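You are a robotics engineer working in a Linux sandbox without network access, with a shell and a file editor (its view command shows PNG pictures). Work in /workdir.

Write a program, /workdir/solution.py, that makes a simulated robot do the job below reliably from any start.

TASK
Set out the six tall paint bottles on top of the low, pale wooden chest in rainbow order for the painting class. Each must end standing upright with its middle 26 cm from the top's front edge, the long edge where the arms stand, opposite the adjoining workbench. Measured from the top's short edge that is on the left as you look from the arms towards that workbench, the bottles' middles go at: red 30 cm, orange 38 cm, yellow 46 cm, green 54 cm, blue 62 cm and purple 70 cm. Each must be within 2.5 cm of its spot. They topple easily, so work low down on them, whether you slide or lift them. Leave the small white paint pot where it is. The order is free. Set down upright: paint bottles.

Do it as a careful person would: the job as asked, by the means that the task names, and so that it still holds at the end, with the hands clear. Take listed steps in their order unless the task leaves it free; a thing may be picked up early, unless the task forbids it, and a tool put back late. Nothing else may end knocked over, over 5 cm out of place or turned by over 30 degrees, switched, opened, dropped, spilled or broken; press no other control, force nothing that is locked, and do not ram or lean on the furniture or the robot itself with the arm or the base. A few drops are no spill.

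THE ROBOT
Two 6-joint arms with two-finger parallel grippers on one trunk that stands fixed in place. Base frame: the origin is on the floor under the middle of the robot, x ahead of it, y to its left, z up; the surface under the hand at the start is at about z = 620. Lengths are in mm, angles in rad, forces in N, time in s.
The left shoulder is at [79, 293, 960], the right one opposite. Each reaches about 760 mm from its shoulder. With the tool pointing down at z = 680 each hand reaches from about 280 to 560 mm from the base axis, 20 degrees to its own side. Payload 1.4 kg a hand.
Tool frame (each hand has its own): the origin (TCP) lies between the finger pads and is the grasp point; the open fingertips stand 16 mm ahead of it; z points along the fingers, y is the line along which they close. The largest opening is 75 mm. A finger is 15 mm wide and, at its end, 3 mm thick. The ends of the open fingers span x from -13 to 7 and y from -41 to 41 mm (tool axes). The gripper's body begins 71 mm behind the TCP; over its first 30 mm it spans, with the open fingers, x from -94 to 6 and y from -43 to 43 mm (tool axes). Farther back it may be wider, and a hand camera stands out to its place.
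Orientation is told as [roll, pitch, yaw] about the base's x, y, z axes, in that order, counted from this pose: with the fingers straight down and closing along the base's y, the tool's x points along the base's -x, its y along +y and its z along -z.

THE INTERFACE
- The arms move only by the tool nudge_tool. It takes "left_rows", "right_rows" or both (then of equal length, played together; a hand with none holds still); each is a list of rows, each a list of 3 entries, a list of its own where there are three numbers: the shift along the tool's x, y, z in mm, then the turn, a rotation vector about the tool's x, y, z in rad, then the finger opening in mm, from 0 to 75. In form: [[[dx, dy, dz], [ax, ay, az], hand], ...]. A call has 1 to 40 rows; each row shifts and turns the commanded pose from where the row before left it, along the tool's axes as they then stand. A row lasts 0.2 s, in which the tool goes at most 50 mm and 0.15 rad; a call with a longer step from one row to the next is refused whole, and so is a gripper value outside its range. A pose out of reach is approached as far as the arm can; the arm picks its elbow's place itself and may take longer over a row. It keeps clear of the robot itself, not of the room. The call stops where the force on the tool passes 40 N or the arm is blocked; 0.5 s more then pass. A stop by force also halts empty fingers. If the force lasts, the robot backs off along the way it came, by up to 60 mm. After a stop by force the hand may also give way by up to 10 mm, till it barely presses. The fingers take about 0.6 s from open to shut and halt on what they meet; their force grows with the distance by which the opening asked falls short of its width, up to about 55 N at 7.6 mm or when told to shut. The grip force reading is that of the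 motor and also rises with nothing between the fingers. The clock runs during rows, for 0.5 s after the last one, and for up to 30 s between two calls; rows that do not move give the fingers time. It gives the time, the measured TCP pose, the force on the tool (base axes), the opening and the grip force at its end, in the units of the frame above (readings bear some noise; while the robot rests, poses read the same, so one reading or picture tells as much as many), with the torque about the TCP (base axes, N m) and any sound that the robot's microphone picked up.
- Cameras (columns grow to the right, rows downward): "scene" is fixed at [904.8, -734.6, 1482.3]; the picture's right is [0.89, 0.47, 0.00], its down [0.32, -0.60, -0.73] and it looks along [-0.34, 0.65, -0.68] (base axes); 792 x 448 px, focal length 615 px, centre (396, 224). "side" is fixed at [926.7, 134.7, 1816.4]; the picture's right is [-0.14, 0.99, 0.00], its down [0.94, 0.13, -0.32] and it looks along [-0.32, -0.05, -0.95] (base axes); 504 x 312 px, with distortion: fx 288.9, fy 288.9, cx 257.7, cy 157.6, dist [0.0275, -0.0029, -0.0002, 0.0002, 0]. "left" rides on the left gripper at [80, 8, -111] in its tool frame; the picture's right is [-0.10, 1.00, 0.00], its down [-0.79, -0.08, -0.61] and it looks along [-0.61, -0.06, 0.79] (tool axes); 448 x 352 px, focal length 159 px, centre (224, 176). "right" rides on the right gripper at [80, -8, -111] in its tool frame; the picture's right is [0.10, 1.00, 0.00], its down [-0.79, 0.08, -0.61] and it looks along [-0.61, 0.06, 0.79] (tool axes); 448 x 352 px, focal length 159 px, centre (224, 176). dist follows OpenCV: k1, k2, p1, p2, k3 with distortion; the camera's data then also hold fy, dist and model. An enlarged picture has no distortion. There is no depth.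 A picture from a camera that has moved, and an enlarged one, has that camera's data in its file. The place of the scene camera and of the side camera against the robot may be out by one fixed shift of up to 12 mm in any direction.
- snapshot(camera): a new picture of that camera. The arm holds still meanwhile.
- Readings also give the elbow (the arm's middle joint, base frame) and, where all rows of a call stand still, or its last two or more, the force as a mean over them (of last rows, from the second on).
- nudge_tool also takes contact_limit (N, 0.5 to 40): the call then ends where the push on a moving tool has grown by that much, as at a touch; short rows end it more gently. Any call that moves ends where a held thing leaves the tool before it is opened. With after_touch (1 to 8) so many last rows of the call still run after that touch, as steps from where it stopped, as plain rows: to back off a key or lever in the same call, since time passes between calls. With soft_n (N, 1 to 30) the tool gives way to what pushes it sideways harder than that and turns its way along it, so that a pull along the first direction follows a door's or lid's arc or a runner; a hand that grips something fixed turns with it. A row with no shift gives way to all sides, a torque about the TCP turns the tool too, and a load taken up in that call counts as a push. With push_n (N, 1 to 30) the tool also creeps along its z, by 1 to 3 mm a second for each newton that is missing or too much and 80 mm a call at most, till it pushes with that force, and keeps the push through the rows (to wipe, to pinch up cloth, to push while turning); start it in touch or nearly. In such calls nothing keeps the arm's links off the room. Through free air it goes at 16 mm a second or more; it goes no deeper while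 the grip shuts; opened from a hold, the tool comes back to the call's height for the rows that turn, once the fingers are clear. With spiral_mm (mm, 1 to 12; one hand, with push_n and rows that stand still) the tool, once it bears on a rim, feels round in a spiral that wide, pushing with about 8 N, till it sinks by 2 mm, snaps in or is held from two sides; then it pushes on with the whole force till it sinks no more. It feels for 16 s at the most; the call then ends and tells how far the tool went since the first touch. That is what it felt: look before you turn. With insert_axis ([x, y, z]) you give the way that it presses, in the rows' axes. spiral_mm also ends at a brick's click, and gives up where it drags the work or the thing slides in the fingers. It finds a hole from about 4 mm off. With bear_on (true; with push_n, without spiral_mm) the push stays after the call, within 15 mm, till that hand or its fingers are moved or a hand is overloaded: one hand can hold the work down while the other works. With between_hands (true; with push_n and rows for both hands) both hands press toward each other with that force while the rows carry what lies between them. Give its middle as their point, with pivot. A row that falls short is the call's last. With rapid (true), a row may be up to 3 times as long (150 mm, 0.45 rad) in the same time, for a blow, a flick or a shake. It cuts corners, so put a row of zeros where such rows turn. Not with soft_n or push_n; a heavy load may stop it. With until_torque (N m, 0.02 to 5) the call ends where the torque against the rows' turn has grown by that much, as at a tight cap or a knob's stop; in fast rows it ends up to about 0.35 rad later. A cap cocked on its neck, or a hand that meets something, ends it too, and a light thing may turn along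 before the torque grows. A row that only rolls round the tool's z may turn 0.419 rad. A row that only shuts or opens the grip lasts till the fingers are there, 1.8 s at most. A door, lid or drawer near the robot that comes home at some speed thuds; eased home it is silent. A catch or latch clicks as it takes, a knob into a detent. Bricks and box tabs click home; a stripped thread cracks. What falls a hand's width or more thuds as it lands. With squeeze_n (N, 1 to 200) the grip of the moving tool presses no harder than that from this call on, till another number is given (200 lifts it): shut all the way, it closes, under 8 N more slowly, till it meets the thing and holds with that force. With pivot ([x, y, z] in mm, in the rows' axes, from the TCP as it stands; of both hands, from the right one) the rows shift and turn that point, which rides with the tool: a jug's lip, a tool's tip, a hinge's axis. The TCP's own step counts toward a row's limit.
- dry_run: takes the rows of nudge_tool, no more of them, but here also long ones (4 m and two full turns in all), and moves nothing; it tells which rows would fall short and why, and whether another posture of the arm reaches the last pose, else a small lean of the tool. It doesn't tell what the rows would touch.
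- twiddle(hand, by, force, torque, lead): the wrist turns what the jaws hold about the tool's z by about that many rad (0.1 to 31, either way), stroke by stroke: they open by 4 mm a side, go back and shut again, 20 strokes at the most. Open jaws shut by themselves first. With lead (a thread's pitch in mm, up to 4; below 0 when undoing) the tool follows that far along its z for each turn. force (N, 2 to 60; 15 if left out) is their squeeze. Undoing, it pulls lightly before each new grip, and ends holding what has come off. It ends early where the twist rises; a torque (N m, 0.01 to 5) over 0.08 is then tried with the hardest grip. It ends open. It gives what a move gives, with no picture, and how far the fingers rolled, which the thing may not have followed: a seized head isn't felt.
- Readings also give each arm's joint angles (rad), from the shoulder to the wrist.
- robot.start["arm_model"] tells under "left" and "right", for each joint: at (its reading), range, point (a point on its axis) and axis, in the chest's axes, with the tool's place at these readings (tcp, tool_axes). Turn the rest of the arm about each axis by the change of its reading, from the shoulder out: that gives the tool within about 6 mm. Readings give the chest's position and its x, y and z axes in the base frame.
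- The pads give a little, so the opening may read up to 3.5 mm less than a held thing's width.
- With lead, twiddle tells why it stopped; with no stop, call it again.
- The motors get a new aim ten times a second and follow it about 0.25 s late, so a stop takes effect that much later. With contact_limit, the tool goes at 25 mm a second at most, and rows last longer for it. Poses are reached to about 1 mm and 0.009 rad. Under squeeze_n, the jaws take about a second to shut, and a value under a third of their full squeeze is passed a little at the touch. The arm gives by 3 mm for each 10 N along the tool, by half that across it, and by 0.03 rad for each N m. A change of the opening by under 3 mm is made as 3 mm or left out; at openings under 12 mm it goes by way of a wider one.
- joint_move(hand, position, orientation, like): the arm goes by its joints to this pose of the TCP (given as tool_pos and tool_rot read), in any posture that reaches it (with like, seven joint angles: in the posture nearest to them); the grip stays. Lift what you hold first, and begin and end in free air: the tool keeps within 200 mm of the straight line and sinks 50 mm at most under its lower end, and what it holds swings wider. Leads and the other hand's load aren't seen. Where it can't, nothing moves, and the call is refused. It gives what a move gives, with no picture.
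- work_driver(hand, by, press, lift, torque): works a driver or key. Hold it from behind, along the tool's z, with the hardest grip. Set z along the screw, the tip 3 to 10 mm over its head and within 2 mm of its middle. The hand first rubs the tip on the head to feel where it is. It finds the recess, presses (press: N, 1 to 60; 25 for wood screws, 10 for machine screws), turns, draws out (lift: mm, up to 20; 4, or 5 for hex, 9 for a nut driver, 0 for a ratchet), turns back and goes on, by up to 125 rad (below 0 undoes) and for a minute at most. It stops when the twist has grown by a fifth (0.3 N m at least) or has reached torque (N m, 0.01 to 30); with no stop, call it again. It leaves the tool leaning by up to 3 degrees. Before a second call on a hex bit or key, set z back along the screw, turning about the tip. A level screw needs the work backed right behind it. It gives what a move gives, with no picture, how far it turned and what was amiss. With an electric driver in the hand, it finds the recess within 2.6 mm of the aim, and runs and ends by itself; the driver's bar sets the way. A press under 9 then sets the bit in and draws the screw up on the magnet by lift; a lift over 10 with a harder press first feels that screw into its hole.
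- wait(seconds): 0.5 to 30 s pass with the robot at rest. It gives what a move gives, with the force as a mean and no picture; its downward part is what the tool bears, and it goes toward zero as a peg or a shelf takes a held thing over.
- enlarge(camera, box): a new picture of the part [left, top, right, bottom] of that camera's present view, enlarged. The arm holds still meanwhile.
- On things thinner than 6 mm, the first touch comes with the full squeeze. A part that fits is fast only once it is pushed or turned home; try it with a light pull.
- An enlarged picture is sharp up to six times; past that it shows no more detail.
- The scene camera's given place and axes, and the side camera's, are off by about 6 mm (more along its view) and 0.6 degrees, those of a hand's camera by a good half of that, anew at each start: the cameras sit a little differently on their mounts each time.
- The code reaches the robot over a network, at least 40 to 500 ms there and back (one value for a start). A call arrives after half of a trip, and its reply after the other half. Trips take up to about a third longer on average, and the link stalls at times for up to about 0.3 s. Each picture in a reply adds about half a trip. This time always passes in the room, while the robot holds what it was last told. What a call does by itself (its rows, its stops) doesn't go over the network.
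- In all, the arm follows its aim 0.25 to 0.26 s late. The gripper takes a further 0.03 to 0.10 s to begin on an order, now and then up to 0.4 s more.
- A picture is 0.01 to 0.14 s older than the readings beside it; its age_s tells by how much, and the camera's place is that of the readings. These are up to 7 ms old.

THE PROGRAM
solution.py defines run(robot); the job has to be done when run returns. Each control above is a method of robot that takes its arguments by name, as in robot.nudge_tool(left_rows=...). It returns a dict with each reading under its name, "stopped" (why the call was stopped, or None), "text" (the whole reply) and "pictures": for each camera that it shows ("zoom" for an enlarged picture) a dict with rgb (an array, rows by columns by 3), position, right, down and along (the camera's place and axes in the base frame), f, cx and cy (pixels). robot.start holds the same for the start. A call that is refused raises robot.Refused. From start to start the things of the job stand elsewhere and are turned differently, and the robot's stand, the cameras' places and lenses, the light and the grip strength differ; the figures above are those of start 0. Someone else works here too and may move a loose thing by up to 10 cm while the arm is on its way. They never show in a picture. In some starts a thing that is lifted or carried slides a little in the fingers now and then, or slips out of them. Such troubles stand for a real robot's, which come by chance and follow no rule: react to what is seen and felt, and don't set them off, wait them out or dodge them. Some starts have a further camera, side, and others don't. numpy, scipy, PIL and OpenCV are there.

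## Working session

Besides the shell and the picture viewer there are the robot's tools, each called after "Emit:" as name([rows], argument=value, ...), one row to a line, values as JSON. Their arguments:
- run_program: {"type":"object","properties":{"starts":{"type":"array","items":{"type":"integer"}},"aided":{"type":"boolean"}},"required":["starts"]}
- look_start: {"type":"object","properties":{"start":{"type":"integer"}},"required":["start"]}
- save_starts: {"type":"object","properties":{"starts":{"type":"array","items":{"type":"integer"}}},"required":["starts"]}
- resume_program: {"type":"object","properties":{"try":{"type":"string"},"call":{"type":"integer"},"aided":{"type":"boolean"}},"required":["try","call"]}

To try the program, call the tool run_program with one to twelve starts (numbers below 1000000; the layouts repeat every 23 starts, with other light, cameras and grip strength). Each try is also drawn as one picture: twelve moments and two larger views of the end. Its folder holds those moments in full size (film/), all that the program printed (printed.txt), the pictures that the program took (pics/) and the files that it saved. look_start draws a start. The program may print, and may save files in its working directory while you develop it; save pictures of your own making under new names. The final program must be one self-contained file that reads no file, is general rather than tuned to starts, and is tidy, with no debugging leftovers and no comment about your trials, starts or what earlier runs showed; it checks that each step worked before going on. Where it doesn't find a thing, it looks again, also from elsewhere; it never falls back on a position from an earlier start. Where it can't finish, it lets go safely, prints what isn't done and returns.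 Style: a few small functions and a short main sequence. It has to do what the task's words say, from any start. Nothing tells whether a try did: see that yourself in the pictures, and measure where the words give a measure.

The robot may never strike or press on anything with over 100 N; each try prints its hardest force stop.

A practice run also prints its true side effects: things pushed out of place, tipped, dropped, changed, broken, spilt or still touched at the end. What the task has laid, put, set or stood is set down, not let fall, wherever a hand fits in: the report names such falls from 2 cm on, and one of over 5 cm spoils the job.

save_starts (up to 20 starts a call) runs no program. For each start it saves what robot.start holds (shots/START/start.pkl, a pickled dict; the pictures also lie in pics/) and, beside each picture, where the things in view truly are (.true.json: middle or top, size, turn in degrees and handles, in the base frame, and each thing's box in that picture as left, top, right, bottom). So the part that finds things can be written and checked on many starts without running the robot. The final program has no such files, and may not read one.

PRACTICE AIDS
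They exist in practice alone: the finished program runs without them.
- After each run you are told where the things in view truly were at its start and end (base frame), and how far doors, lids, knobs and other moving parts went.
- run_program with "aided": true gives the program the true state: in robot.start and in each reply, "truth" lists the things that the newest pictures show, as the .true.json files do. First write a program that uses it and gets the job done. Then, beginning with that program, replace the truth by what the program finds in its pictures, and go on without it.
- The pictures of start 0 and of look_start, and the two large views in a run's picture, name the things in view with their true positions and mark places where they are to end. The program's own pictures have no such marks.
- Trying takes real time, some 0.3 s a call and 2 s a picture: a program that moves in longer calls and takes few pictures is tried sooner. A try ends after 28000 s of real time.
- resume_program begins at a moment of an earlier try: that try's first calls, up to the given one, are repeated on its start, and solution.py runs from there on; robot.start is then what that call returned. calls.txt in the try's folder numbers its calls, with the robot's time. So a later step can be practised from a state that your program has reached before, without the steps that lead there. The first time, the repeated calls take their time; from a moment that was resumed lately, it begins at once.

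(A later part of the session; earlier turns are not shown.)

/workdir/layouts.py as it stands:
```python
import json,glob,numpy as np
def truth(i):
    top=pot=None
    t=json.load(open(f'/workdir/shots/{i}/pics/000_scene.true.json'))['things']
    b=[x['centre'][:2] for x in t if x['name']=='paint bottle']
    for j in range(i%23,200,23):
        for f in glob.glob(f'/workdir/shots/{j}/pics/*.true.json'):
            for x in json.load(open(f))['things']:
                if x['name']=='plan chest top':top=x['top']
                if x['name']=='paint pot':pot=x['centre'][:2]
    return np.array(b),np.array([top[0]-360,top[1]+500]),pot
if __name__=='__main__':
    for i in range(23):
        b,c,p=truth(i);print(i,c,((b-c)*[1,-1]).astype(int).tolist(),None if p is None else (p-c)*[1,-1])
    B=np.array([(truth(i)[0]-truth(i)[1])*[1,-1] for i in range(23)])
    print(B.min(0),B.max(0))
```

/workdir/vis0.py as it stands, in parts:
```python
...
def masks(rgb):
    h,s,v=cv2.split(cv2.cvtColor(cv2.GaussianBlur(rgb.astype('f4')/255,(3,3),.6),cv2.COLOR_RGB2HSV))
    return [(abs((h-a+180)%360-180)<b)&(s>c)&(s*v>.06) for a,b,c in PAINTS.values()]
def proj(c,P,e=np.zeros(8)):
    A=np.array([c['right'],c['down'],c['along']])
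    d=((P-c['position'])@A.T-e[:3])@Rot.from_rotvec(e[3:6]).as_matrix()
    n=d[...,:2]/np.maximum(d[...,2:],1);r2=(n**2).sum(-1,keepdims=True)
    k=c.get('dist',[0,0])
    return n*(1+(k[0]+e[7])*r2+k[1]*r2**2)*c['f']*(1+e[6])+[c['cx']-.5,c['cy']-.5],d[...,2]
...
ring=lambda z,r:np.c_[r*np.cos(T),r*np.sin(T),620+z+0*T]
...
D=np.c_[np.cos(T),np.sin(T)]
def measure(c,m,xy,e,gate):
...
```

Emit:
run_program(starts=[0,1,2,3,5,8,10,13,16,21,22,14], aided=true)

```text
start 0: the program ran to its end; ended at 28 s after 28 calls; force stops 0; side effects: none; picture: runs/007_start0/film.png
truly, at the start (base frame, mm): paint bottle middle [363.0, 83.0, 691.0], turned -101.0 degrees; plan chest top top [600.0, 40.0, 620.0], turned -90.0 degrees; paint bottle middle [670.0, 234.0, 691.0], turned -79.0 degrees; paint bottle middle [390.0, 242.0, 691.0], turned -165.0 degrees; paint bottle middle [324.0, -25.0, 691.0], turned 161.0 degrees; paint bottle middle [471.0, -192.0, 691.0], turned -146.0 degrees; paint bottle middle [592.0, -20.0, 691.0], turned -151.0 degrees; top plan chest drawer middle [531.0, 40.0, 532.0], slid to 0.0 (shut 0.0, open 613.0)
truly, at the end (base frame, mm): paint bottle middle [363.0, 83.0, 691.0], turned -101.0 degrees; plan chest top top [600.0, 40.0, 620.0], turned -90.0 degrees; paint bottle middle [670.0, 234.0, 691.0], turned -79.0 degrees; paint bottle middle [390.0, 242.0, 691.0], turned -165.0 degrees; paint bottle middle [324.0, -25.0, 691.0], turned 161.0 degrees; paint bottle middle [471.0, -192.0, 691.0], turned -146.0 degrees; paint bottle middle [592.0, -20.0, 691.0], turned -151.0 degrees
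truly, parts that move: top plan chest drawer slides from 0 (shut) to 613 (open) mm: 0 at the start, 0 to 0 on the way, 0 at the end
right -1 refused it found no way there; nothing moved
left 1 refused it found no way there; nothing moved
left 2 refused it found no way there; nothing moved
left 6 refused it found no way there; nothing moved
right 2 refused it found no way there; nothing moved
right 6 refused it found no way there; nothing moved

start 1: the program ran to its end; ended at 21 s after 29 calls; force stops 0; side effects: none; picture: runs/007_start1/film.png
truly, at the start (base frame, mm): paint bottle middle [342.0, 156.0, 691.0], turned -68.0 degrees; plan chest top top [600.0, -60.0, 620.0], turned -90.0 degrees; paint bottle middle [626.0, 200.0, 691.0], turned -129.0 degrees; paint bottle middle [325.0, 243.0, 691.0], turned 105.0 degrees; paint bottle middle [388.0, -79.0, 691.0], turned -157.0 degrees; paint bottle middle [424.0, -222.0, 691.0], turned 109.0 degrees; paint bottle middle [597.0, 88.0, 691.0], turned 74.0 degrees; top plan chest drawer middle [531.0, -60.0, 532.0], slid to 0.0 (shut 0.0, open 613.0)
truly, at the end (base frame, mm): paint bottle middle [342.0, 156.0, 691.0], turned -68.0 degrees; plan chest top top [600.0, -60.0, 620.0], turned -90.0 degrees; paint bottle middle [626.0, 200.0, 691.0], turned -129.0 degrees; paint bottle middle [325.0, 243.0, 691.0], turned 105.0 degrees; paint bottle middle [388.0, -79.0, 691.0], turned -157.0 degrees; paint bottle middle [424.0, -222.0, 691.0], turned 109.0 degrees; paint bottle middle [597.0, 88.0, 691.0], turned 74.0 degrees
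truly, parts that move: top plan chest drawer slides from 0 (shut) to 613 (open) mm: 0 at the start, 0 to 0 on the way, 0 at the end
right -1 refused it found no way there; nothing moved
left 2 refused it found no way there; nothing moved
left 6 refused it found no way there; nothing moved
right 2 refused it found no way there; nothing moved
right 6 refused it found no way there; nothing moved

start 2: the program ran to its end; ended at 23 s after 29 calls; force stops 0; side effects: none; picture: runs/007_start2/film.png
truly, at the start (base frame, mm): paint bottle middle [398.0, -143.0, 691.0], turned -48.0 degrees; plan chest top top [600.0, -10.0, 620.0], turned -90.0 degrees; paint bottle middle [583.0, -58.0, 691.0], turned 66.0 degrees; paint bottle middle [415.0, -24.0, 691.0], turned 7.0 degrees; paint bottle middle [405.0, -272.0, 691.0], turned -65.0 degrees; paint bottle middle [369.0, -456.0, 691.0], turned -138.0 degrees; paint bottle middle [554.0, -271.0, 691.0], turned -35.0 degrees; top plan chest drawer middle [531.0, -10.0, 532.0], slid to 0.0 (shut 0.0, open 613.0)
truly, at the end (base frame, mm): paint bottle middle [398.0, -143.0, 691.0], turned -48.0 degrees; plan chest top top [600.0, -10.0, 620.0], turned -90.0 degrees; paint bottle middle [583.0, -58.0, 691.0], turned 66.0 degrees; paint bottle middle [415.0, -24.0, 691.0], turned 7.0 degrees; paint bottle middle [405.0, -272.0, 691.0], turned -65.0 degrees; paint bottle middle [369.0, -456.0, 691.0], turned -138.0 degrees; paint bottle middle [554.0, -271.0, 691.0], turned -35.0 degrees
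truly, parts that move: top plan chest drawer slides from 0 (shut) to 613 (open) mm: 0 at the start, 0 to 0 on the way, 0 at the end
right -1 refused it found no way there; nothing moved
left 2 refused it found no way there; nothing moved
left 6 refused it found no way there; nothing moved
right 2 refused it found no way there; nothing moved
right 6 refused it found no way there; nothing moved

start 3: the program ran to its end; ended at 26 s after 28 calls; force stops 0; side effects: none; picture: runs/007_start3/film.png
truly, at the start (base frame, mm): paint bottle middle [287.0, 192.0, 691.0], turned -99.0 degrees; plan chest top top [600.0, -10.0, 620.0], turned -90.0 degrees; paint bottle middle [641.0, 305.0, 691.0], turned 89.0 degrees; paint bottle middle [376.0, 328.0, 691.0], turned -171.0 degrees; paint bottle middle [365.0, 155.0, 691.0], turned 104.0 degrees; paint bottle middle [365.0, -59.0, 691.0], turned 59.0 degrees; paint bottle middle [602.0, -35.0, 691.0], turned 121.0 degrees; top plan chest drawer middle [531.0, -10.0, 532.0], slid to 0.0 (shut 0.0, open 613.0); paint pot middle [780.0, 183.0, 646.0], turned 180.0 degrees
truly, at the end (base frame, mm): paint bottle middle [287.0, 192.0, 691.0], turned -99.0 degrees; plan chest top top [600.0, -10.0, 620.0], turned -90.0 degrees; paint bottle middle [641.0, 305.0, 691.0], turned 89.0 degrees; paint bottle middle [376.0, 328.0, 691.0], turned -171.0 degrees; paint bottle middle [365.0, 155.0, 691.0], turned 104.0 degrees; paint bottle middle [365.0, -59.0, 691.0], turned 59.0 degrees; paint bottle middle [602.0, -35.0, 691.0], turned 121.0 degrees
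truly, parts that move: top plan chest drawer slides from 0 (shut) to 613 (open) mm: 0 at the start, 0 to 0 on the way, 0 at the end
right -1 refused it found no way there; nothing moved
left 1 refused it found no way there; nothing moved
left 2 refused it found no way there; nothing moved
left 6 refused it found no way there; nothing moved
right 2 refused it found no way there; nothing moved
right 6 refused it found no way there; nothing moved

start 5: the program ran to its end; ended at 18 s after 29 calls; force stops 0; side effects: none; picture: runs/007_start5/film.png
truly, at the start (base frame, mm): paint bottle middle [465.0, -50.0, 691.0], turned -17.0 degrees; plan chest top top [600.0, -60.0, 620.0], turned -90.0 degrees; paint bottle middle [698.0, -34.0, 691.0], turned -120.0 degrees; paint bottle middle [413.0, 50.0, 691.0], turned -49.0 degrees; paint bottle middle [310.0, -237.0, 691.0], turned 171.0 degrees; paint bottle middle [447.0, -416.0, 691.0], turned 157.0 degrees; paint bottle middle [589.0, -347.0, 691.0], turned -65.0 degrees; top plan chest drawer middle [531.0, -60.0, 532.0], slid to 0.0 (shut 0.0, open 613.0)
truly, at the end (base frame, mm): paint bottle middle [465.0, -50.0, 691.0], turned -17.0 degrees; plan chest top top [600.0, -60.0, 620.0], turned -90.0 degrees; paint bottle middle [698.0, -34.0, 691.0], turned -120.0 degrees; paint bottle middle [413.0, 50.0, 691.0], turned -49.0 degrees; paint bottle middle [310.0, -237.0, 691.0], turned 171.0 degrees; paint bottle middle [447.0, -416.0, 691.0], turned 157.0 degrees; paint bottle middle [589.0, -347.0, 691.0], turned -65.0 degrees
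truly, parts that move: top plan chest drawer slides from 0 (shut) to 613 (open) mm: 0 at the start, 0 to 0 on the way, 0 at the end
right -1 refused it found no way there; nothing moved
left 2 refused it found no way there; nothing moved
left 6 refused it found no way there; nothing moved
right 2 refused it found no way there; nothing moved
right 6 refused it found no way there; nothing moved

start 8: the program ran to its end; ended at 18 s after 28 calls; force stops 0; side effects: none; picture: runs/007_start8/film.png
truly, at the start (base frame, mm): paint bottle middle [328.0, 148.0, 691.0], turned 4.0 degrees; plan chest top top [600.0, -10.0, 620.0], turned -90.0 degrees; paint bottle middle [568.0, 247.0, 691.0], turned -9.0 degrees; paint bottle middle [402.0, 302.0, 691.0], turned -124.0 degrees; paint bottle middle [271.0, -20.0, 691.0], turned 165.0 degrees; paint bottle middle [377.0, -200.0, 691.0], turned 97.0 degrees; paint bottle middle [617.0, 41.0, 691.0], turned -18.0 degrees; top plan chest drawer middle [531.0, -10.0, 532.0], slid to 0.0 (shut 0.0, open 613.0)
truly, at the end (base frame, mm): paint bottle middle [328.0, 148.0, 691.0], turned 4.0 degrees; plan chest top top [600.0, -10.0, 620.0], turned -90.0 degrees; paint bottle middle [568.0, 247.0, 691.0], turned -9.0 degrees; paint bottle middle [402.0, 302.0, 691.0], turned -124.0 degrees; paint bottle middle [271.0, -20.0, 691.0], turned 165.0 degrees; paint bottle middle [377.0, -200.0, 691.0], turned 97.0 degrees; paint bottle middle [617.0, 41.0, 691.0], turned -18.0 degrees
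truly, parts that move: top plan chest drawer slides from 0 (shut) to 613 (open) mm: 0 at the start, 0 to 0 on the way, 0 at the end
right -1 refused it found no way there; nothing moved
left 1 refused it found no way there; nothing moved
left 2 refused it found no way there; nothing moved
left 6 refused it found no way there; nothing moved
right 2 refused it found no way there; nothing moved
right 6 refused it found no way there; nothing moved

start 10: the program ran to its end; ended at 28 s after 28 calls; force stops 0; side effects: none; picture: runs/007_start10/film.png
truly, at the start (base frame, mm): paint bottle middle [378.0, 208.0, 691.0], turned 11.0 degrees; plan chest top top [600.0, 40.0, 620.0], turned -90.0 degrees; paint bottle middle [741.0, 282.0, 691.0], turned 69.0 degrees; paint bottle middle [444.0, 422.0, 691.0], turned -48.0 degrees; paint bottle middle [408.0, 77.0, 691.0], turned 27.0 degrees; paint bottle middle [383.0, -3.0, 691.0], turned -98.0 degrees; paint bottle middle [703.0, 121.0, 691.0], turned -169.0 degrees; top plan chest drawer middle [531.0, 40.0, 532.0], slid to 0.0 (shut 0.0, open 613.0)
truly, at the end (base frame, mm): paint bottle middle [378.0, 208.0, 691.0], turned 11.0 degrees; plan chest top top [600.0, 40.0, 620.0], turned -90.0 degrees; paint bottle middle [741.0, 282.0, 691.0], turned 69.0 degrees; paint bottle middle [444.0, 422.0, 691.0], turned -48.0 degrees; paint bottle middle [408.0, 77.0, 691.0], turned 27.0 degrees; paint bottle middle [383.0, -3.0, 691.0], turned -98.0 degrees; paint bottle middle [703.0, 121.0, 691.0], turned -169.0 degrees
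truly, parts that move: top plan chest drawer slides from 0 (shut) to 613 (open) mm: 0 at the start, 0 to 0 on the way, 0 at the end
right -1 refused it found no way there; nothing moved
left 1 refused it found no way there; nothing moved
left 2 refused it found no way there; nothing moved
left 6 refused it found no way there; nothing moved
right 2 refused it found no way there; nothing moved
right 6 refused it found no way there; nothing moved

start 13: the program ran to its end; ended at 26 s after 29 calls; force stops 0; side effects: none; picture: runs/007_start13/film.png
truly, at the start (base frame, mm): paint bottle middle [310.0, -28.0, 691.0], turned 170.0 degrees; plan chest top top [600.0, -10.0, 620.0], turned -90.0 degrees; paint bottle middle [677.0, 58.0, 691.0], turned -13.0 degrees; paint bottle middle [428.0, 144.0, 691.0], turned 171.0 degrees; paint bottle middle [367.0, -189.0, 691.0], turned -152.0 degrees; paint bottle middle [493.0, -255.0, 691.0], turned -26.0 degrees; paint bottle middle [692.0, -193.0, 691.0], turned -106.0 degrees; top plan chest drawer middle [531.0, -10.0, 532.0], slid to 0.0 (shut 0.0, open 613.0)
truly, at the end (base frame, mm): paint bottle middle [310.0, -28.0, 691.0], turned 170.0 degrees; plan chest top top [600.0, -10.0, 620.0], turned -90.0 degrees; paint bottle middle [677.0, 58.0, 691.0], turned -13.0 degrees; paint bottle middle [428.0, 144.0, 691.0], turned 171.0 degrees; paint bottle middle [367.0, -189.0, 691.0], turned -152.0 degrees; paint bottle middle [493.0, -255.0, 691.0], turned -26.0 degrees; paint bottle middle [692.0, -193.0, 691.0], turned -106.0 degrees
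truly, parts that move: top plan chest drawer slides from 0 (shut) to 613 (open) mm: 0 at the start, 0 to 0 on the way, 0 at the end
right -1 refused it found no way there; nothing moved
left 2 refused it found no way there; nothing moved
left 6 refused it found no way there; nothing moved
right 2 refused it found no way there; nothing moved
right 6 refused it found no way there; nothing moved

start 16: the program ran to its end; ended at 18 s after 29 calls; force stops 0; side effects: none; picture: runs/007_start16/film.png
truly, at the start (base frame, mm): paint bottle middle [313.0, -76.0, 691.0], turned -156.0 degrees; plan chest top top [600.0, 40.0, 620.0], turned -90.0 degrees; paint bottle middle [617.0, -52.0, 691.0], turned 164.0 degrees; paint bottle middle [414.0, -46.0, 691.0], turned -132.0 degrees; paint bottle middle [456.0, -212.0, 691.0], turned 40.0 degrees; paint bottle middle [325.0, -333.0, 691.0], turned -58.0 degrees; paint bottle middle [671.0, -314.0, 691.0], turned -99.0 degrees; top plan chest drawer middle [531.0, 40.0, 532.0], slid to 0.0 (shut 0.0, open 613.0)
truly, at the end (base frame, mm): paint bottle middle [313.0, -76.0, 691.0], turned -156.0 degrees; plan chest top top [600.0, 40.0, 620.0], turned -90.0 degrees; paint bottle middle [617.0, -52.0, 691.0], turned 164.0 degrees; paint bottle middle [414.0, -46.0, 691.0], turned -132.0 degrees; paint bottle middle [456.0, -212.0, 691.0], turned 40.0 degrees; paint bottle middle [325.0, -333.0, 691.0], turned -58.0 degrees; paint bottle middle [671.0, -314.0, 691.0], turned -99.0 degrees
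truly, parts that move: top plan chest drawer slides from 0 (shut) to 613 (open) mm: 0 at the start, 0 to 0 on the way, 0 at the end
right -1 refused it found no way there; nothing moved
left 2 refused it found no way there; nothing moved
left 6 refused it found no way there; nothing moved
right 2 refused it found no way there; nothing moved
right 6 refused it found no way there; nothing moved

start 21: the program ran to its end; ended at 20 s after 29 calls; force stops 0; side effects: none; picture: runs/007_start21/film.png
truly, at the start (base frame, mm): paint bottle middle [409.0, -75.0, 691.0], turned -47.0 degrees; plan chest top top [600.0, -10.0, 620.0], turned -90.0 degrees; paint bottle middle [716.0, 55.0, 691.0], turned -60.0 degrees; paint bottle middle [403.0, 74.0, 691.0], turned -89.0 degrees; paint bottle middle [406.0, -178.0, 691.0], turned 123.0 degrees; paint bottle middle [441.0, -349.0, 691.0], turned 10.0 degrees; paint bottle middle [696.0, -273.0, 691.0], turned -85.0 degrees; top plan chest drawer middle [531.0, -10.0, 532.0], slid to 0.0 (shut 0.0, open 613.0)
truly, at the end (base frame, mm): paint bottle middle [409.0, -75.0, 691.0], turned -47.0 degrees; plan chest top top [600.0, -10.0, 620.0], turned -90.0 degrees; paint bottle middle [716.0, 55.0, 691.0], turned -60.0 degrees; paint bottle middle [403.0, 74.0, 691.0], turned -89.0 degrees; paint bottle middle [406.0, -178.0, 691.0], turned 123.0 degrees; paint bottle middle [441.0, -349.0, 691.0], turned 10.0 degrees; paint bottle middle [696.0, -273.0, 691.0], turned -85.0 degrees
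truly, parts that move: top plan chest drawer slides from 0 (shut) to 613 (open) mm: 0 at the start, 0 to 0 on the way, 0 at the end
right -1 refused it found no way there; nothing moved
left 2 refused it found no way there; nothing moved
left 6 refused it found no way there; nothing moved
right 2 refused it found no way there; nothing moved
right 6 refused it found no way there; nothing moved

start 22: the program ran to its end; ended at 20 s after 29 calls; force stops 0; side effects: none; picture: runs/007_start22/film.png
truly, at the start (base frame, mm): paint bottle middle [540.0, -147.0, 691.0], turned -121.0 degrees; plan chest top top [650.0, -10.0, 620.0], turned -90.0 degrees; paint bottle middle [731.0, -86.0, 691.0], turned -45.0 degrees; paint bottle middle [457.0, -34.0, 691.0], turned 107.0 degrees; paint bottle middle [390.0, -295.0, 691.0], turned 4.0 degrees; paint bottle middle [455.0, -383.0, 691.0], turned -62.0 degrees; paint bottle middle [704.0, -242.0, 691.0], turned 0.0 degrees
truly, at the end (base frame, mm): paint bottle middle [540.0, -147.0, 691.0], turned -121.0 degrees; plan chest top top [650.0, -10.0, 620.0], turned -90.0 degrees; paint bottle middle [731.0, -86.0, 691.0], turned -45.0 degrees; paint bottle middle [457.0, -34.0, 691.0], turned 107.0 degrees; paint bottle middle [390.0, -295.0, 691.0], turned 4.0 degrees; paint bottle middle [455.0, -383.0, 691.0], turned -62.0 degrees; paint bottle middle [704.0, -242.0, 691.0], turned 0.0 degrees
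truly, parts that move: top plan chest drawer slides from 0 (shut) to 613 (open) mm: 0 at the start, 0 to 0 on the way, 0 at the end
right -1 refused it found no way there; nothing moved
left 2 refused it found no way there; nothing moved
left 6 refused it found no way there; nothing moved
right 2 refused it found no way there; nothing moved
right 6 refused it found no way there; nothing moved

start 14: the program ran to its end; ended at 18 s after 28 calls; force stops 0; side effects: none; picture: runs/007_start14/film.png
truly, at the start (base frame, mm): paint bottle middle [275.0, 191.0, 691.0], turned 114.0 degrees; plan chest top top [600.0, -10.0, 620.0], turned -90.0 degrees; paint bottle middle [500.0, 271.0, 691.0], turned 64.0 degrees; paint bottle middle [308.0, 346.0, 691.0], turned -151.0 degrees; paint bottle middle [402.0, 7.0, 691.0], turned -4.0 degrees; paint bottle middle [427.0, -104.0, 691.0], turned -151.0 degrees; paint bottle middle [585.0, -74.0, 691.0], turned -2.0 degrees; top plan chest drawer middle [531.0, -10.0, 532.0], slid to 0.0 (shut 0.0, open 613.0); paint pot middle [780.0, 138.0, 646.0], turned 180.0 degrees
truly, at the end (base frame, mm): paint bottle middle [275.0, 191.0, 691.0], turned 114.0 degrees; plan chest top top [600.0, -10.0, 620.0], turned -90.0 degrees; paint bottle middle [500.0, 271.0, 691.0], turned 64.0 degrees; paint bottle middle [308.0, 346.0, 691.0], turned -151.0 degrees; paint bottle middle [402.0, 7.0, 691.0], turned -4.0 degrees; paint bottle middle [427.0, -104.0, 691.0], turned -151.0 degrees; paint bottle middle [585.0, -74.0, 691.0], turned -2.0 degrees
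truly, parts that move: top plan chest drawer slides from 0 (shut) to 613 (open) mm: 0 at the start, 0 to 0 on the way, 0 at the end
right -1 refused it found no way there; nothing moved
left 1 refused it found no way there; nothing moved
left 2 refused it found no way there; nothing moved
left 6 refused it found no way there; nothing moved
right 2 refused it found no way there; nothing moved
right 6 refused it found no way there; nothing moved
```

```bash
cd /workdir
cat > prof.py <<'E'
from vis0 import *
import vis0,glob
np.set_printoptions(precision=2,suppress=True,linewidth=150)
def body(p):return np.vstack([ring(p[0],p[1]),ring(p[2],p[3])])
ims=[]
for i in [0,2,5,13,22]:
    shots,_=pickle.load(open(f'runs/007_start{i}/shots.pkl','rb'));b,co,_=truth(i)
    for n in ['left','right']:
        V=[(c,masks(c['rgb'])) for t,k,c in shots if k==n];e=np.r_[np.zeros(8),0,0,26,98,26]
        for gate,sc in [(30,5),(12,1.5),(5,.7)]:
            obs=[(c,p,measure(c,m,p,e[:8],gate)) for c,M in V for p,m in zip(b,M)];obs=[o for o in obs if o[2]]
            def res(e):return np.concatenate([((proj(c,body(e[9:])+[*p,0],e[:8])[0]@D.T).max(0)+e[8]-o[1])[o[0]] for c,p,o in obs]+[e[:8]/[20,20,20,.1,.1,.1,.1,.1]*.5])
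            r=least_squares(res,e,loss='cauchy',f_scale=sc,x_scale=[1,1,1,.01,.01,.01,.01,.01,1,1,1,1,1]);e=r.x
        print(i,n,e[:3],np.degrees(e[3:6]),e[6:8]*100,e[8:],np.median(abs(r.fun)).round(2),len(obs))
        if i in(2,) :
            for c,M in V[1:4]:
                im=cv2.resize(c['rgb'][:240],None,fx=1.3,fy=1.3);
                for m in M:
                    cs,_=cv2.findContours(cv2.resize(m[:240].astype('u1'),None,fx=1.3,fy=1.3),cv2.RETR_LIST,1);cv2.drawContours(im,cs,-1,(0,255,255),1)
                ims.append(im)
cv2.imwrite('m0.png',np.vstack([np.hstack(ims[i:i+3]) for i in range(0,len(ims),3)])[:,:,::-1])
E
python3 prof.py
```

```text
0 left [ 2.27 33.77 18.69] [ 8.11 -1.17  3.96] [7.9  1.94] [ -3.49 -10.52  26.62  70.04  30.69] 2.39 27
0 right [-13.4    3.33  -4.18] [ 0.79  3.1  -3.79] [0.02 3.17] [-0.26  0.33 17.35 93.39 24.82] 0.63 29
2 left [-6.34  3.96 16.2 ] [-2.82 -1.26  3.18] [-6.83  3.22] [  1.82  57.8   10.01 121.09  20.86] 1.89 19
2 right [-14.42  12.59  28.71] [6.27 3.43 0.85] [-2.04  8.01] [ 3.   21.12 14.57 61.8  16.79] 3.02 32
5 left [-22.45  17.78  -0.04] [1.72 2.64 2.99] [ 1.06 -0.7 ] [ -3.72 -15.39  26.73 114.53  31.23] 2.83 28
5 right [ 12.92  -1.49 -22.19] [-1.71 -1.31 -0.92] [1.24 3.92] [ -0.6   -0.46 -11.68  88.84  28.03] 1.88 35
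13 left [-0.08 24.86 -2.77] [ 1.97 -0.26  2.86] [-0.02 -0.19] [ -1.9   16.9   23.58 105.04  30.4 ] 1.63 29
13 right [ -22.36   -2.34 -116.98] [-2.47  3.85  0.1 ] [ 2.56 67.77] [  3.17  49.91  10.14 105.59  16.59] 4.03 29
22 left [-9.19  3.3  22.41] [0.96 1.25 0.14] [-2.04 -3.55] [ -3.26  -6.62  30.94 101.32  31.09] 0.96 25
22 right [-15.22 -21.35 -27.31] [-0.02  2.32  1.27] [9.75 1.78] [  0.01 -24.99  13.56  49.26  26.23] 2.06 35
```

View /workdir/m0.png

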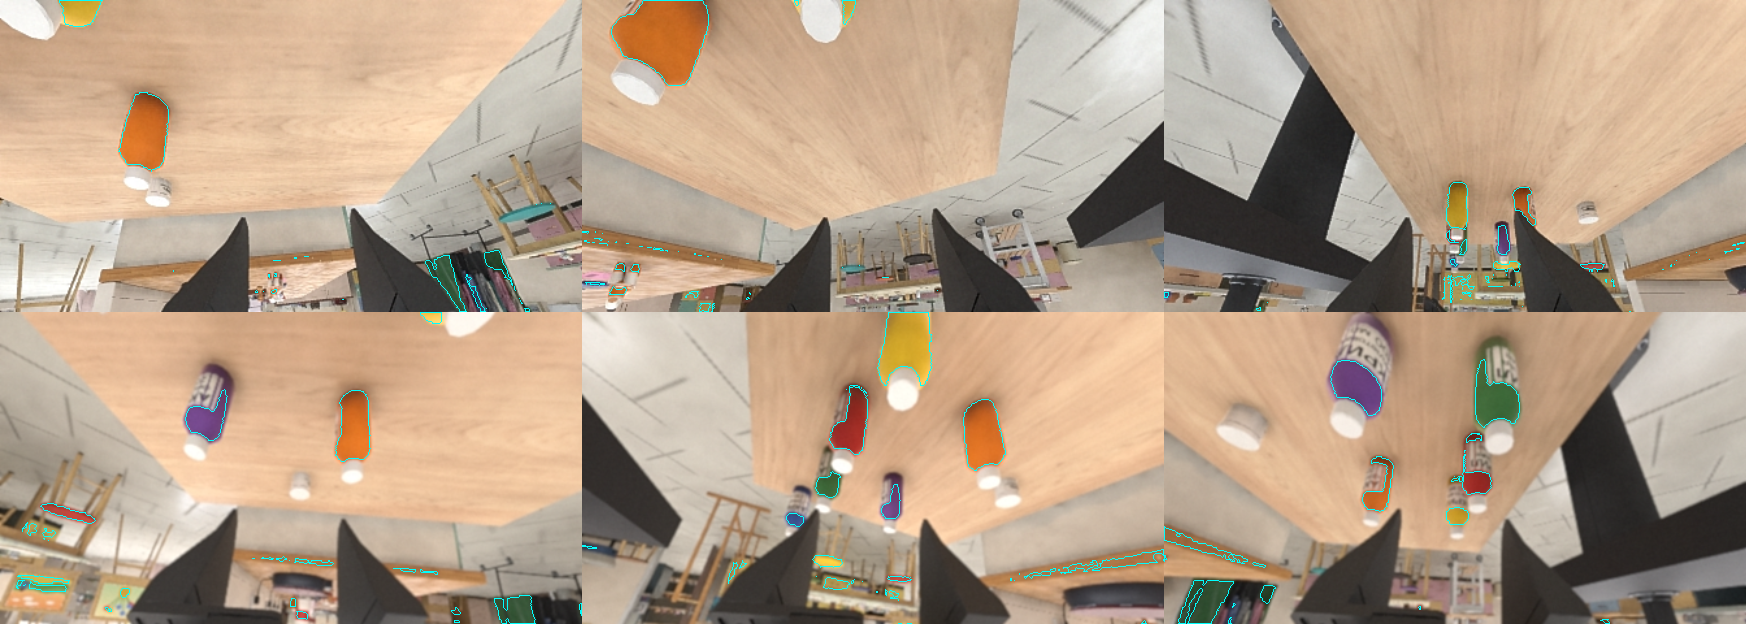

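```bash
mkdir -p /workdir/parts; cd /workdir; cat > parts/a_head.py <<'E'
"""Slide six paint bottles into a rainbow row on the chest, gripping each low on its body.

Lengths are in mm and angles in rad, in the robot's base frame unless said otherwise.
"""
import heapq
import itertools
from functools import lru_cache

import cv2
import numpy as np
from scipy import ndimage, sparse
from scipy.optimize import least_squares
from scipy.sparse.csgraph import dijkstra
from scipy.spatial.transform import Rotation

# The job
ROW_DEPTH = 260
ROW_OFFSETS = {"red": 300, "orange": 380, "yellow": 460, "green": 540, "blue": 620, "purple": 700}
TOLERANCE = 25
TOP_Z = 620

# The things: a bottle's outline as (height, radius), a paint as (hue, hue range, least saturation)
RADIUS, HEIGHT, CAP_RADIUS = 26, 142, 15
BODY = ((0, RADIUS), (98, RADIUS), (120, 13))
SHOULDER = ((88, RADIUS), (98, RADIUS), (120, 13))
CAP = ((120, CAP_RADIUS), (HEIGHT, CAP_RADIUS))
PAINTS = {"red": (0, 13, 0.5), "orange": (23, 9, 0.58), "yellow": (48, 13, 0.5),
          "green": (115, 45, 0.22), "blue": (225, 22, 0.3), "purple": (285, 32, 0.24)}
POT = "pot"
SIDES = {"left": 1, "right": -1}
E
cat > parts/b_vision.py <<'E'


# ---------------------------------------------------------------- seeing

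def lift(xy, height):
    """The point or points at a height over places on the top."""
    xy = np.asarray(xy, float)
    return np.concatenate([xy, np.full(xy.shape[:-1] + (1,), TOP_Z + height)], -1)


def grid(*axes):
    return np.stack(np.meshgrid(*axes, indexing="ij"), -1)


def heading(yaw):
    return np.stack([np.cos(yaw), np.sin(yaw)], -1)


class View:
    """A picture. `mount` holds the shift and turn by which its camera's stated pose is off."""

    def __init__(self, camera, picture, mount):
        self.camera, self.picture, self.mount = camera, picture, mount
        rgb = cv2.GaussianBlur(picture["rgb"].astype(np.float32) / 255, (3, 3), 0.6)
        hue, saturation, value = cv2.split(cv2.cvtColor(rgb, cv2.COLOR_RGB2HSV))
        middle = lift(grid(np.arange(330, 850, 15), np.arange(-400, 400, 15)), 0)
        seen = self.sample(rgb, middle, 0).reshape(-1, 3)
        seen = seen[seen.max(1) > 0.4]
        wood = np.median(seen if len(seen) else rgb.reshape(-1, 3), axis=0)
        tint = np.clip(saturation * wood.max() / max(np.ptp(wood), 0.05), 0, 1)
        self.wood = np.where(value > 0.55 * wood.max(), tint, np.nan).astype(np.float32)
        self.cover = {POT: np.nan_to_num(1 - self.wood)}
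        for name, (tone, spread, least) in PAINTS.items():
            pure = ((abs((hue - tone + 180) % 360 - 180) < spread)
                    & (saturation > least) & (saturation * value > 0.06))
            self.cover[name] = paint_cover(rgb, pure, wood)

    def project(self, points, mount=None):
        """Pixels of the points; those behind the camera land outside the picture."""
        pic, mount = self.picture, self.mount if mount is None else mount
        axes = np.array([pic["right"], pic["down"], pic["along"]])
        local = ((points - pic["position"]) @ axes.T - mount[:3]) @ Rotation.from_rotvec(mount[3:]).as_matrix()
        ray = np.where(local[..., 2:] > 10, local[..., :2] / np.maximum(local[..., 2:], 10), 3).clip(-3, 3)
        k1, k2 = pic.get("dist", (0, 0))[:2]
        r2 = np.minimum((ray ** 2).sum(-1, keepdims=True), 3)
        return (ray * (1 + k1 * r2 + k2 * r2 ** 2) * [pic["f"], pic.get("fy", pic["f"])]
                + [pic["cx"] - 0.5, pic["cy"] - 0.5])

    def sample(self, image, points, outside):
        pixels = self.project(points).astype(np.float32)
        return cv2.remap(image, pixels, None, cv2.INTER_LINEAR, borderValue=outside)

    def scale(self, xy):
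        """Pixels to the millimetre at a bottle's shoulder."""
        return self.picture["f"] / np.linalg.norm(lift(xy, 100) - self.picture["position"])


def paint_cover(rgb, pure, wood):
    """The share of each pixel that a paint covers, from the pixels that show it pure."""
    weight = cv2.blur(pure.astype(np.float32), (5, 5))
    paint = cv2.blur(rgb * pure[..., None], (5, 5)) / np.maximum(weight, 0.01)[..., None] - wood
    share = ((rgb - wood) * paint).sum(-1) / np.maximum((paint ** 2).sum(-1), 1e-3)
    return (share.clip(0, 1) * (weight > 0.02)).astype(np.float32)


def vote(views, name, places):
    """For a grid of places, how well the views bear out that the thing stands there."""
    inside, around = ((0, 60), (0, 108), (-14, 92), (14, 92)), ((-44, 92), (44, 92))
    if name == POT:
        inside, around = ((0, 20), (0, 50), (-14, 40), (14, 40)), ((-40, 30), (40, 30), (0, -45))
    score = 0
    for view in views:
        ray = places - view.picture["position"][:2]
        across = heading(np.arctan2(ray[..., 1], ray[..., 0]) + np.pi / 2)
        shown = [np.mean([view.sample(view.cover[name], lift(places + side * across, height), 0)
                          for side, height in probes], axis=0) for probes in (inside, around)]
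        score = score + np.maximum(shown[0] - shown[1], 0)
    return ndimage.gaussian_filter(score, 0.8)


def likeliest(score, places):
    return places[np.unravel_index(score.argmax(), score.shape)].astype(float)


def outline(view, xy, profile):
    """The pixels round a bottle's part."""
    circle = heading(np.linspace(0, 2 * np.pi, 24, endpoint=False))
    points = np.concatenate([lift(xy + radius * circle, height) for height, radius in profile])
    return cv2.convexHull(view.project(points).astype(np.float32))[:, 0]


def fill(polygon, size):
    fine = np.zeros(4 * size[::-1], np.uint8)
    cv2.fillConvexPoly(fine, np.round(4 * polygon + 1.5).astype(np.int32), 255)
    return cv2.resize(fine, tuple(size), interpolation=cv2.INTER_AREA).astype(np.float32) / 255


def sight(view, name, xy, search):
    """The pixel of an upright bottle's shoulder, sought within `search` mm of xy, or None."""
    shoulder = outline(view, xy, SHOULDER)
    frame = np.array(view.wood.shape[::-1])
    rim, slack = int(2 + 8 * view.scale(xy)), int(2 + search * view.scale(xy))
    corner = np.floor(shoulder.min(0)).astype(int) - rim
    size = np.ceil(shoulder.max(0)).astype(int) + rim - corner + 1
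    if (corner + size < 0).any() or (corner > frame).any() or (size > frame).any():
        return None
    bare = 1 - fill(outline(view, xy, CAP) - corner, size)
    painted = fill(shoulder - corner, size) * bare
    if painted.sum() < 12:
        return None
    template = (painted - 1 + fill(outline(view, xy, BODY) - corner, size) * bare) / painted.sum()
    shift = np.float32([[1, 0, slack - corner[0]], [0, 1, slack - corner[1]]])
    patch = cv2.warpAffine(view.cover[name], shift, tuple(size + 2 * slack))
    match = cv2.matchTemplate(patch, template, cv2.TM_CCORR)
    best = match.max()
    found = np.array(ndimage.center_of_mass(np.maximum(match - best + 0.05, 0))[::-1]) - slack
    if best < 0.62 or (shoulder + found < 0).any() or (shoulder + found > frame - 1).any():
        return None
    return view.project(lift(xy, 100)) + found


def misfit(view, xy, pixel, mount=None):
    """How far a sighting lies from a place, in units of its expected error."""
    return (view.project(lift(xy, 100), mount) - pixel) / (0.5 + 1.5 * view.scale(xy))


SEARCH_AREA = grid(np.arange(220, 900, 8.0), np.arange(-600, 600, 8.0))


def calibrate(views, mounts):
    """Fit the cameras' mounts and the bottles' places so that all views agree on them."""
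    spread = np.array([[6] * 3 + [0.04] * 3 if camera in SIDES else [10] * 3 + [0.008] * 3 for camera in mounts])
    for search, softness in ((100, 6), (50, 2), (20, 1)):
        places = np.array([likeliest(vote(views, name, SEARCH_AREA), SEARCH_AREA) for name in PAINTS])
        sightings = [(view, i, sight(view, name, places[i], search))
                     for view in views for i, name in enumerate(PAINTS)]

        def errors(guess):
            offs, xy = guess[:spread.size].reshape(-1, 6), places + guess[spread.size:].reshape(-1, 2)
            trial = dict(zip(mounts, offs * spread))
            return np.concatenate([misfit(view, xy[i], pixel, trial[view.camera])
                                   for view, i, pixel in sightings if pixel is not None]
                                  + [offs.ravel() / 2, guess[spread.size:] / 200])

        start = np.append(np.array(list(mounts.values())) / spread, np.zeros(places.size))
        fit = least_squares(errors, start, loss="cauchy", f_scale=softness, x_scale="jac", max_nfev=25).x
        for mount, fitted in zip(mounts.values(), fit[:spread.size].reshape(-1, 6) * spread):
            mount[:] = fitted


def pinpoint(views, name, guess):
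    """Refine a bottle's place; gives it with the number of views that agree."""
    xy, agree = guess, 0
    for search in (25, 10):
        sightings = [(view, sight(view, name, xy, search)) for view in views]
        sightings = [(view, pixel) for view, pixel in sightings if pixel is not None]
        if not sightings:
            return guess, 0
        xy = least_squares(lambda p: np.concatenate([misfit(view, p, pixel) for view, pixel in sightings]
                                                    + [(p - guess) / 20]), xy, loss="cauchy").x
        agree = sum(np.linalg.norm(misfit(view, xy, pixel)) < 3 for view, pixel in sightings)
    return xy, agree


def find_top(views):
    """The top's front left corner, its axes (inward, rightward) and its length, or None."""
    step = 2
    places = grid(np.arange(100, 800, step), np.arange(-750, 750, step))
    layers = np.ma.masked_invalid([view.sample(view.wood, lift(places, 0), np.nan) for view in views])
    wood = (layers ** 2).mean(0).filled(np.nan).astype(np.float32)

    def edge(origin, across, along, offsets, stretch):
        """The strongest rise to wood across a line, and the offset of that line."""
        points = origin + grid(offsets, stretch) @ np.array([across, along])
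        cells = ((points - places[0, 0]) / step)[..., ::-1].astype(np.float32)
        band = cv2.remap(wood, cells, None, cv2.INTER_LINEAR, borderValue=np.nan)
        rise = np.nan_to_num(ndimage.gaussian_filter1d(band, 3, axis=0, order=1)).mean(1)
        return rise.max(), offsets[rise.argmax()]

    def edges(yaw):
        inward, rightward = heading(yaw), heading(yaw - np.pi / 2)
        rise, front = edge(0, inward, rightward, np.arange(130, 420), np.arange(-400, 400, 4))
        ends = [edge(front * inward, way * rightward, inward, np.arange(-720, -300), np.arange(20, 440, 4))
                for way in (1, -1)]
        corner = front * inward + ends[0][1] * rightward
        return 2 * rise + ends[0][0] + ends[1][0], min(rise, ends[0][0]), corner, -ends[0][1] - ends[1][1]

    yaw = max(np.radians(np.arange(-15, 15.1, 1)), key=lambda a: edges(a)[0])
    yaw = max(yaw + np.radians(np.arange(-1, 1.01, 0.1)), key=lambda a: edges(a)[0])
    _, weakest, corner, length = edges(yaw)
    return (corner, np.array([heading(yaw), heading(yaw - np.pi / 2)]), length, weakest)
E
cat parts/a_head.py parts/b_vision.py > vis.py
cat > evalvis.py <<'E'
from vis import *
import pickle,sys,time,glob
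from layouts import truth
np.set_printoptions(precision=1,suppress=True,linewidth=170)
for f in sorted(glob.glob(sys.argv[1])):
    i=int(f.split('start')[1].split('/')[0])
    shots,_=pickle.load(open(f,'rb'));b,co,pot=truth(i%23)
    t=time.time()
    mounts={n:np.zeros(6) for _,n,_ in shots}
    V=[View(n,c,mounts[n]) for tag,n,c in shots];t1=time.time()
    calibrate(V,mounts);t2=time.time()
    R=[pinpoint(V,n,likeliest(vote(V,n,SEARCH_AREA),SEARCH_AREA)) for n in PAINTS]
    E=np.array([r[0] for r in R])-b
    per={}
    for cam in mounts:
        e=[pinpoint([v],n,p.astype(float)) for v in V if v.camera==cam for n,p in zip(PAINTS,b)]
        d=[np.linalg.norm(x[0]-p) for x,p in zip(e,list(b)*20) if x[1]]
        per[cam[:2]]=(len(d),np.percentile(d,[50,100]) if d else None)
    t3=time.time();top=find_top([v for v in V if v.camera in SIDES]);t4=time.time()
    s=vote(V,POT,SEARCH_AREA)
    print(i,'err',np.hypot(*E.T),'mean',E.mean(0),[int(r[1]) for r in R],*[f'{k}{v[0]}{v[1]}' for k,v in per.items()],'top',top[0]-co,np.degrees(top[1][0,1]).round(1),top[2],top[3].round(3),'pot',likeliest(s,SEARCH_AREA),pot,s.max().round(1),np.array([t1-t,t2-t1,t4-t3]))
E
python3 evalvis.py 'runs/007_start*/shots.pkl'
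```

```text
0 err [3.9 5.8 5.3 4.2 3.1 4.6] mean [-4.3  0.3] [11, 14, 9, 13, 12, 16] sc12[4.2 5.8] ri29[ 5.1 33.9] le27[ 5.8 23.8] si7[4.4 6. ] top [-6.6 -3.5] 0.6 984 0.021 pot [772.  96.] None 10.2 [1.2 4.4 0.8]
1 err [7.5 5.9 7.7 5.7 6.  6. ] mean [-5.5  0.6] [11, 10, 7, 6, 7, 10] sc11[6.1 7.9] ri23[20.  47.9] le30[ 8.4 31. ] si10[ 6.1 40.4] top [-11.6   5.8] 0.2 1062 0.023 pot [780.  88.] None 8.7 [1.4 6.1 0.7]
10 err [10.  13.  11.5  8.5  8.2 11.1] mean [7.4 6.9] [7, 9, 4, 7, 9, 11] sc12[10.5 12.4] ri19[ 9.5 17.1] le20[22.5 48.6] si12[10.4 13. ] top [ 15.3 -11.4] -1.0 989 0.011 pot [796. 152.] None 6.8 [1.2 5.8 0.7]
13 err [15.3 19.1  7.1 21.1 25.2 28.2] mean [16.7 -4.4] [6, 9, 6, 9, 11, 10] sc11[19.2 28.3] ri25[24.6 69.3] le26[20.7 55.4] si8[22.7 25.8] top [ -8.6 -21.3] 2.3 1012 0.015 pot [804. -72.] None 6.9 [1.3 6.4 0.6]
14 err [10.8 11.1 13.2  7.2  4.9  7.4] mean [-7.2 -3.9] [10, 10, 7, 10, 11, 13] sc12[ 9.  13.1] ri26[ 8.3 14.1] le22[12.8 36.7] si10[ 7.5 12.8] top [-10.  -12.6] 0.6 977 0.033 pot [764. 136.] [780.0, 138.0] 9.6 [1.2 5.3 0.6]
16 err [ 4.4  9.2  2.8 10.1 14.8 16.9] mean [8.9 3.2] [11, 10, 6, 9, 6, 7] sc12[ 8.6 16.5] ri29[14.7 53.2] le20[ 8.7 32.3] si2[15.9 15.9] top [-12.8  30.4] 1.8 1017 0.014 pot [ 788. -112.] None 9.5 [1.2 5.1 0.6]
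2 err [ 8.2 15.6 12.9 10.  10.5 14.1] mean [9.6 1.7] [7, 6, 1, 7, 7, 9] sc10[10.8 13.3] ri29[13.8 67.4] le11[20.6 49.4] si3[10.8 11.4] top [ 6.4 27.7] 0.4 1041 0.011 pot [ 796. -136.] None 7.2 [1.1 4.7 0.6]
21 err [ 7.9 14.5  7.5  6.7  9.  14.2] mean [9.5 0.9] [10, 12, 6, 7, 8, 8] sc10[ 7.8 14.5] ri25[16.8 59.5] le22[12.4 54.7] si11[ 9.2 14. ] top [11. 20.] -0.0 1029 0.022 pot [ 796. -160.] None 7.6 [1.1 5.8 0.5]
22 err [8.3 7.9 4.6 5.  3.6 7. ] mean [2.8 5.2] [9, 11, 6, 9, 7, 9] sc12[5.1 8. ] ri31[ 8. 42.] le19[ 9.2 24.9] si0None top [-0.5 -2.5] 0.3 972 0.03 pot [ 836. -192.] None 7.5 [1.1 5.6 0.5]
3 err [5.8 2.9 7.  4.9 5.5 4.8] mean [-2.8  3.9] [11, 8, 6, 10, 9, 12] sc12[5.2 6.2] ri25[ 7.  27.2] le23[ 7.9 45.6] si10[4.6 5.2] top [ 1.8 19.2] -0.2 1001 0.013 pot [772. 184.] [780.0, 183.0] 6.7 [1.  6.1 0.6]
5 err [8.3 8.4 9.9 9.7 6.1 5.9] mean [-7.6 -1. ] [7, 13, 7, 9, 7, 10] sc12[ 7.  12.6] ri29[10.2 43.8] le18[13.3 44.4] si9[ 7.  11.1] top [-19.9  -0.9] 1.3 1013 0.011 pot [ 772. -168.] [780.0, -171.0] 7.3 [1.2 5.2 0.6]
8 err [6.5 5.4 6.1 8.  7.3 1.9] mean [-4.2  2.3] [13, 12, 6, 9, 10, 15] sc12[6.2 9.3] ri25[ 7.9 23. ] le26[ 6.8 16. ] si8[4.9 6.5] top [-1.6 12.9] -0.5 1020 0.027 pot [780.  48.] None 9.9 [1.1 4.7 0.6]
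```

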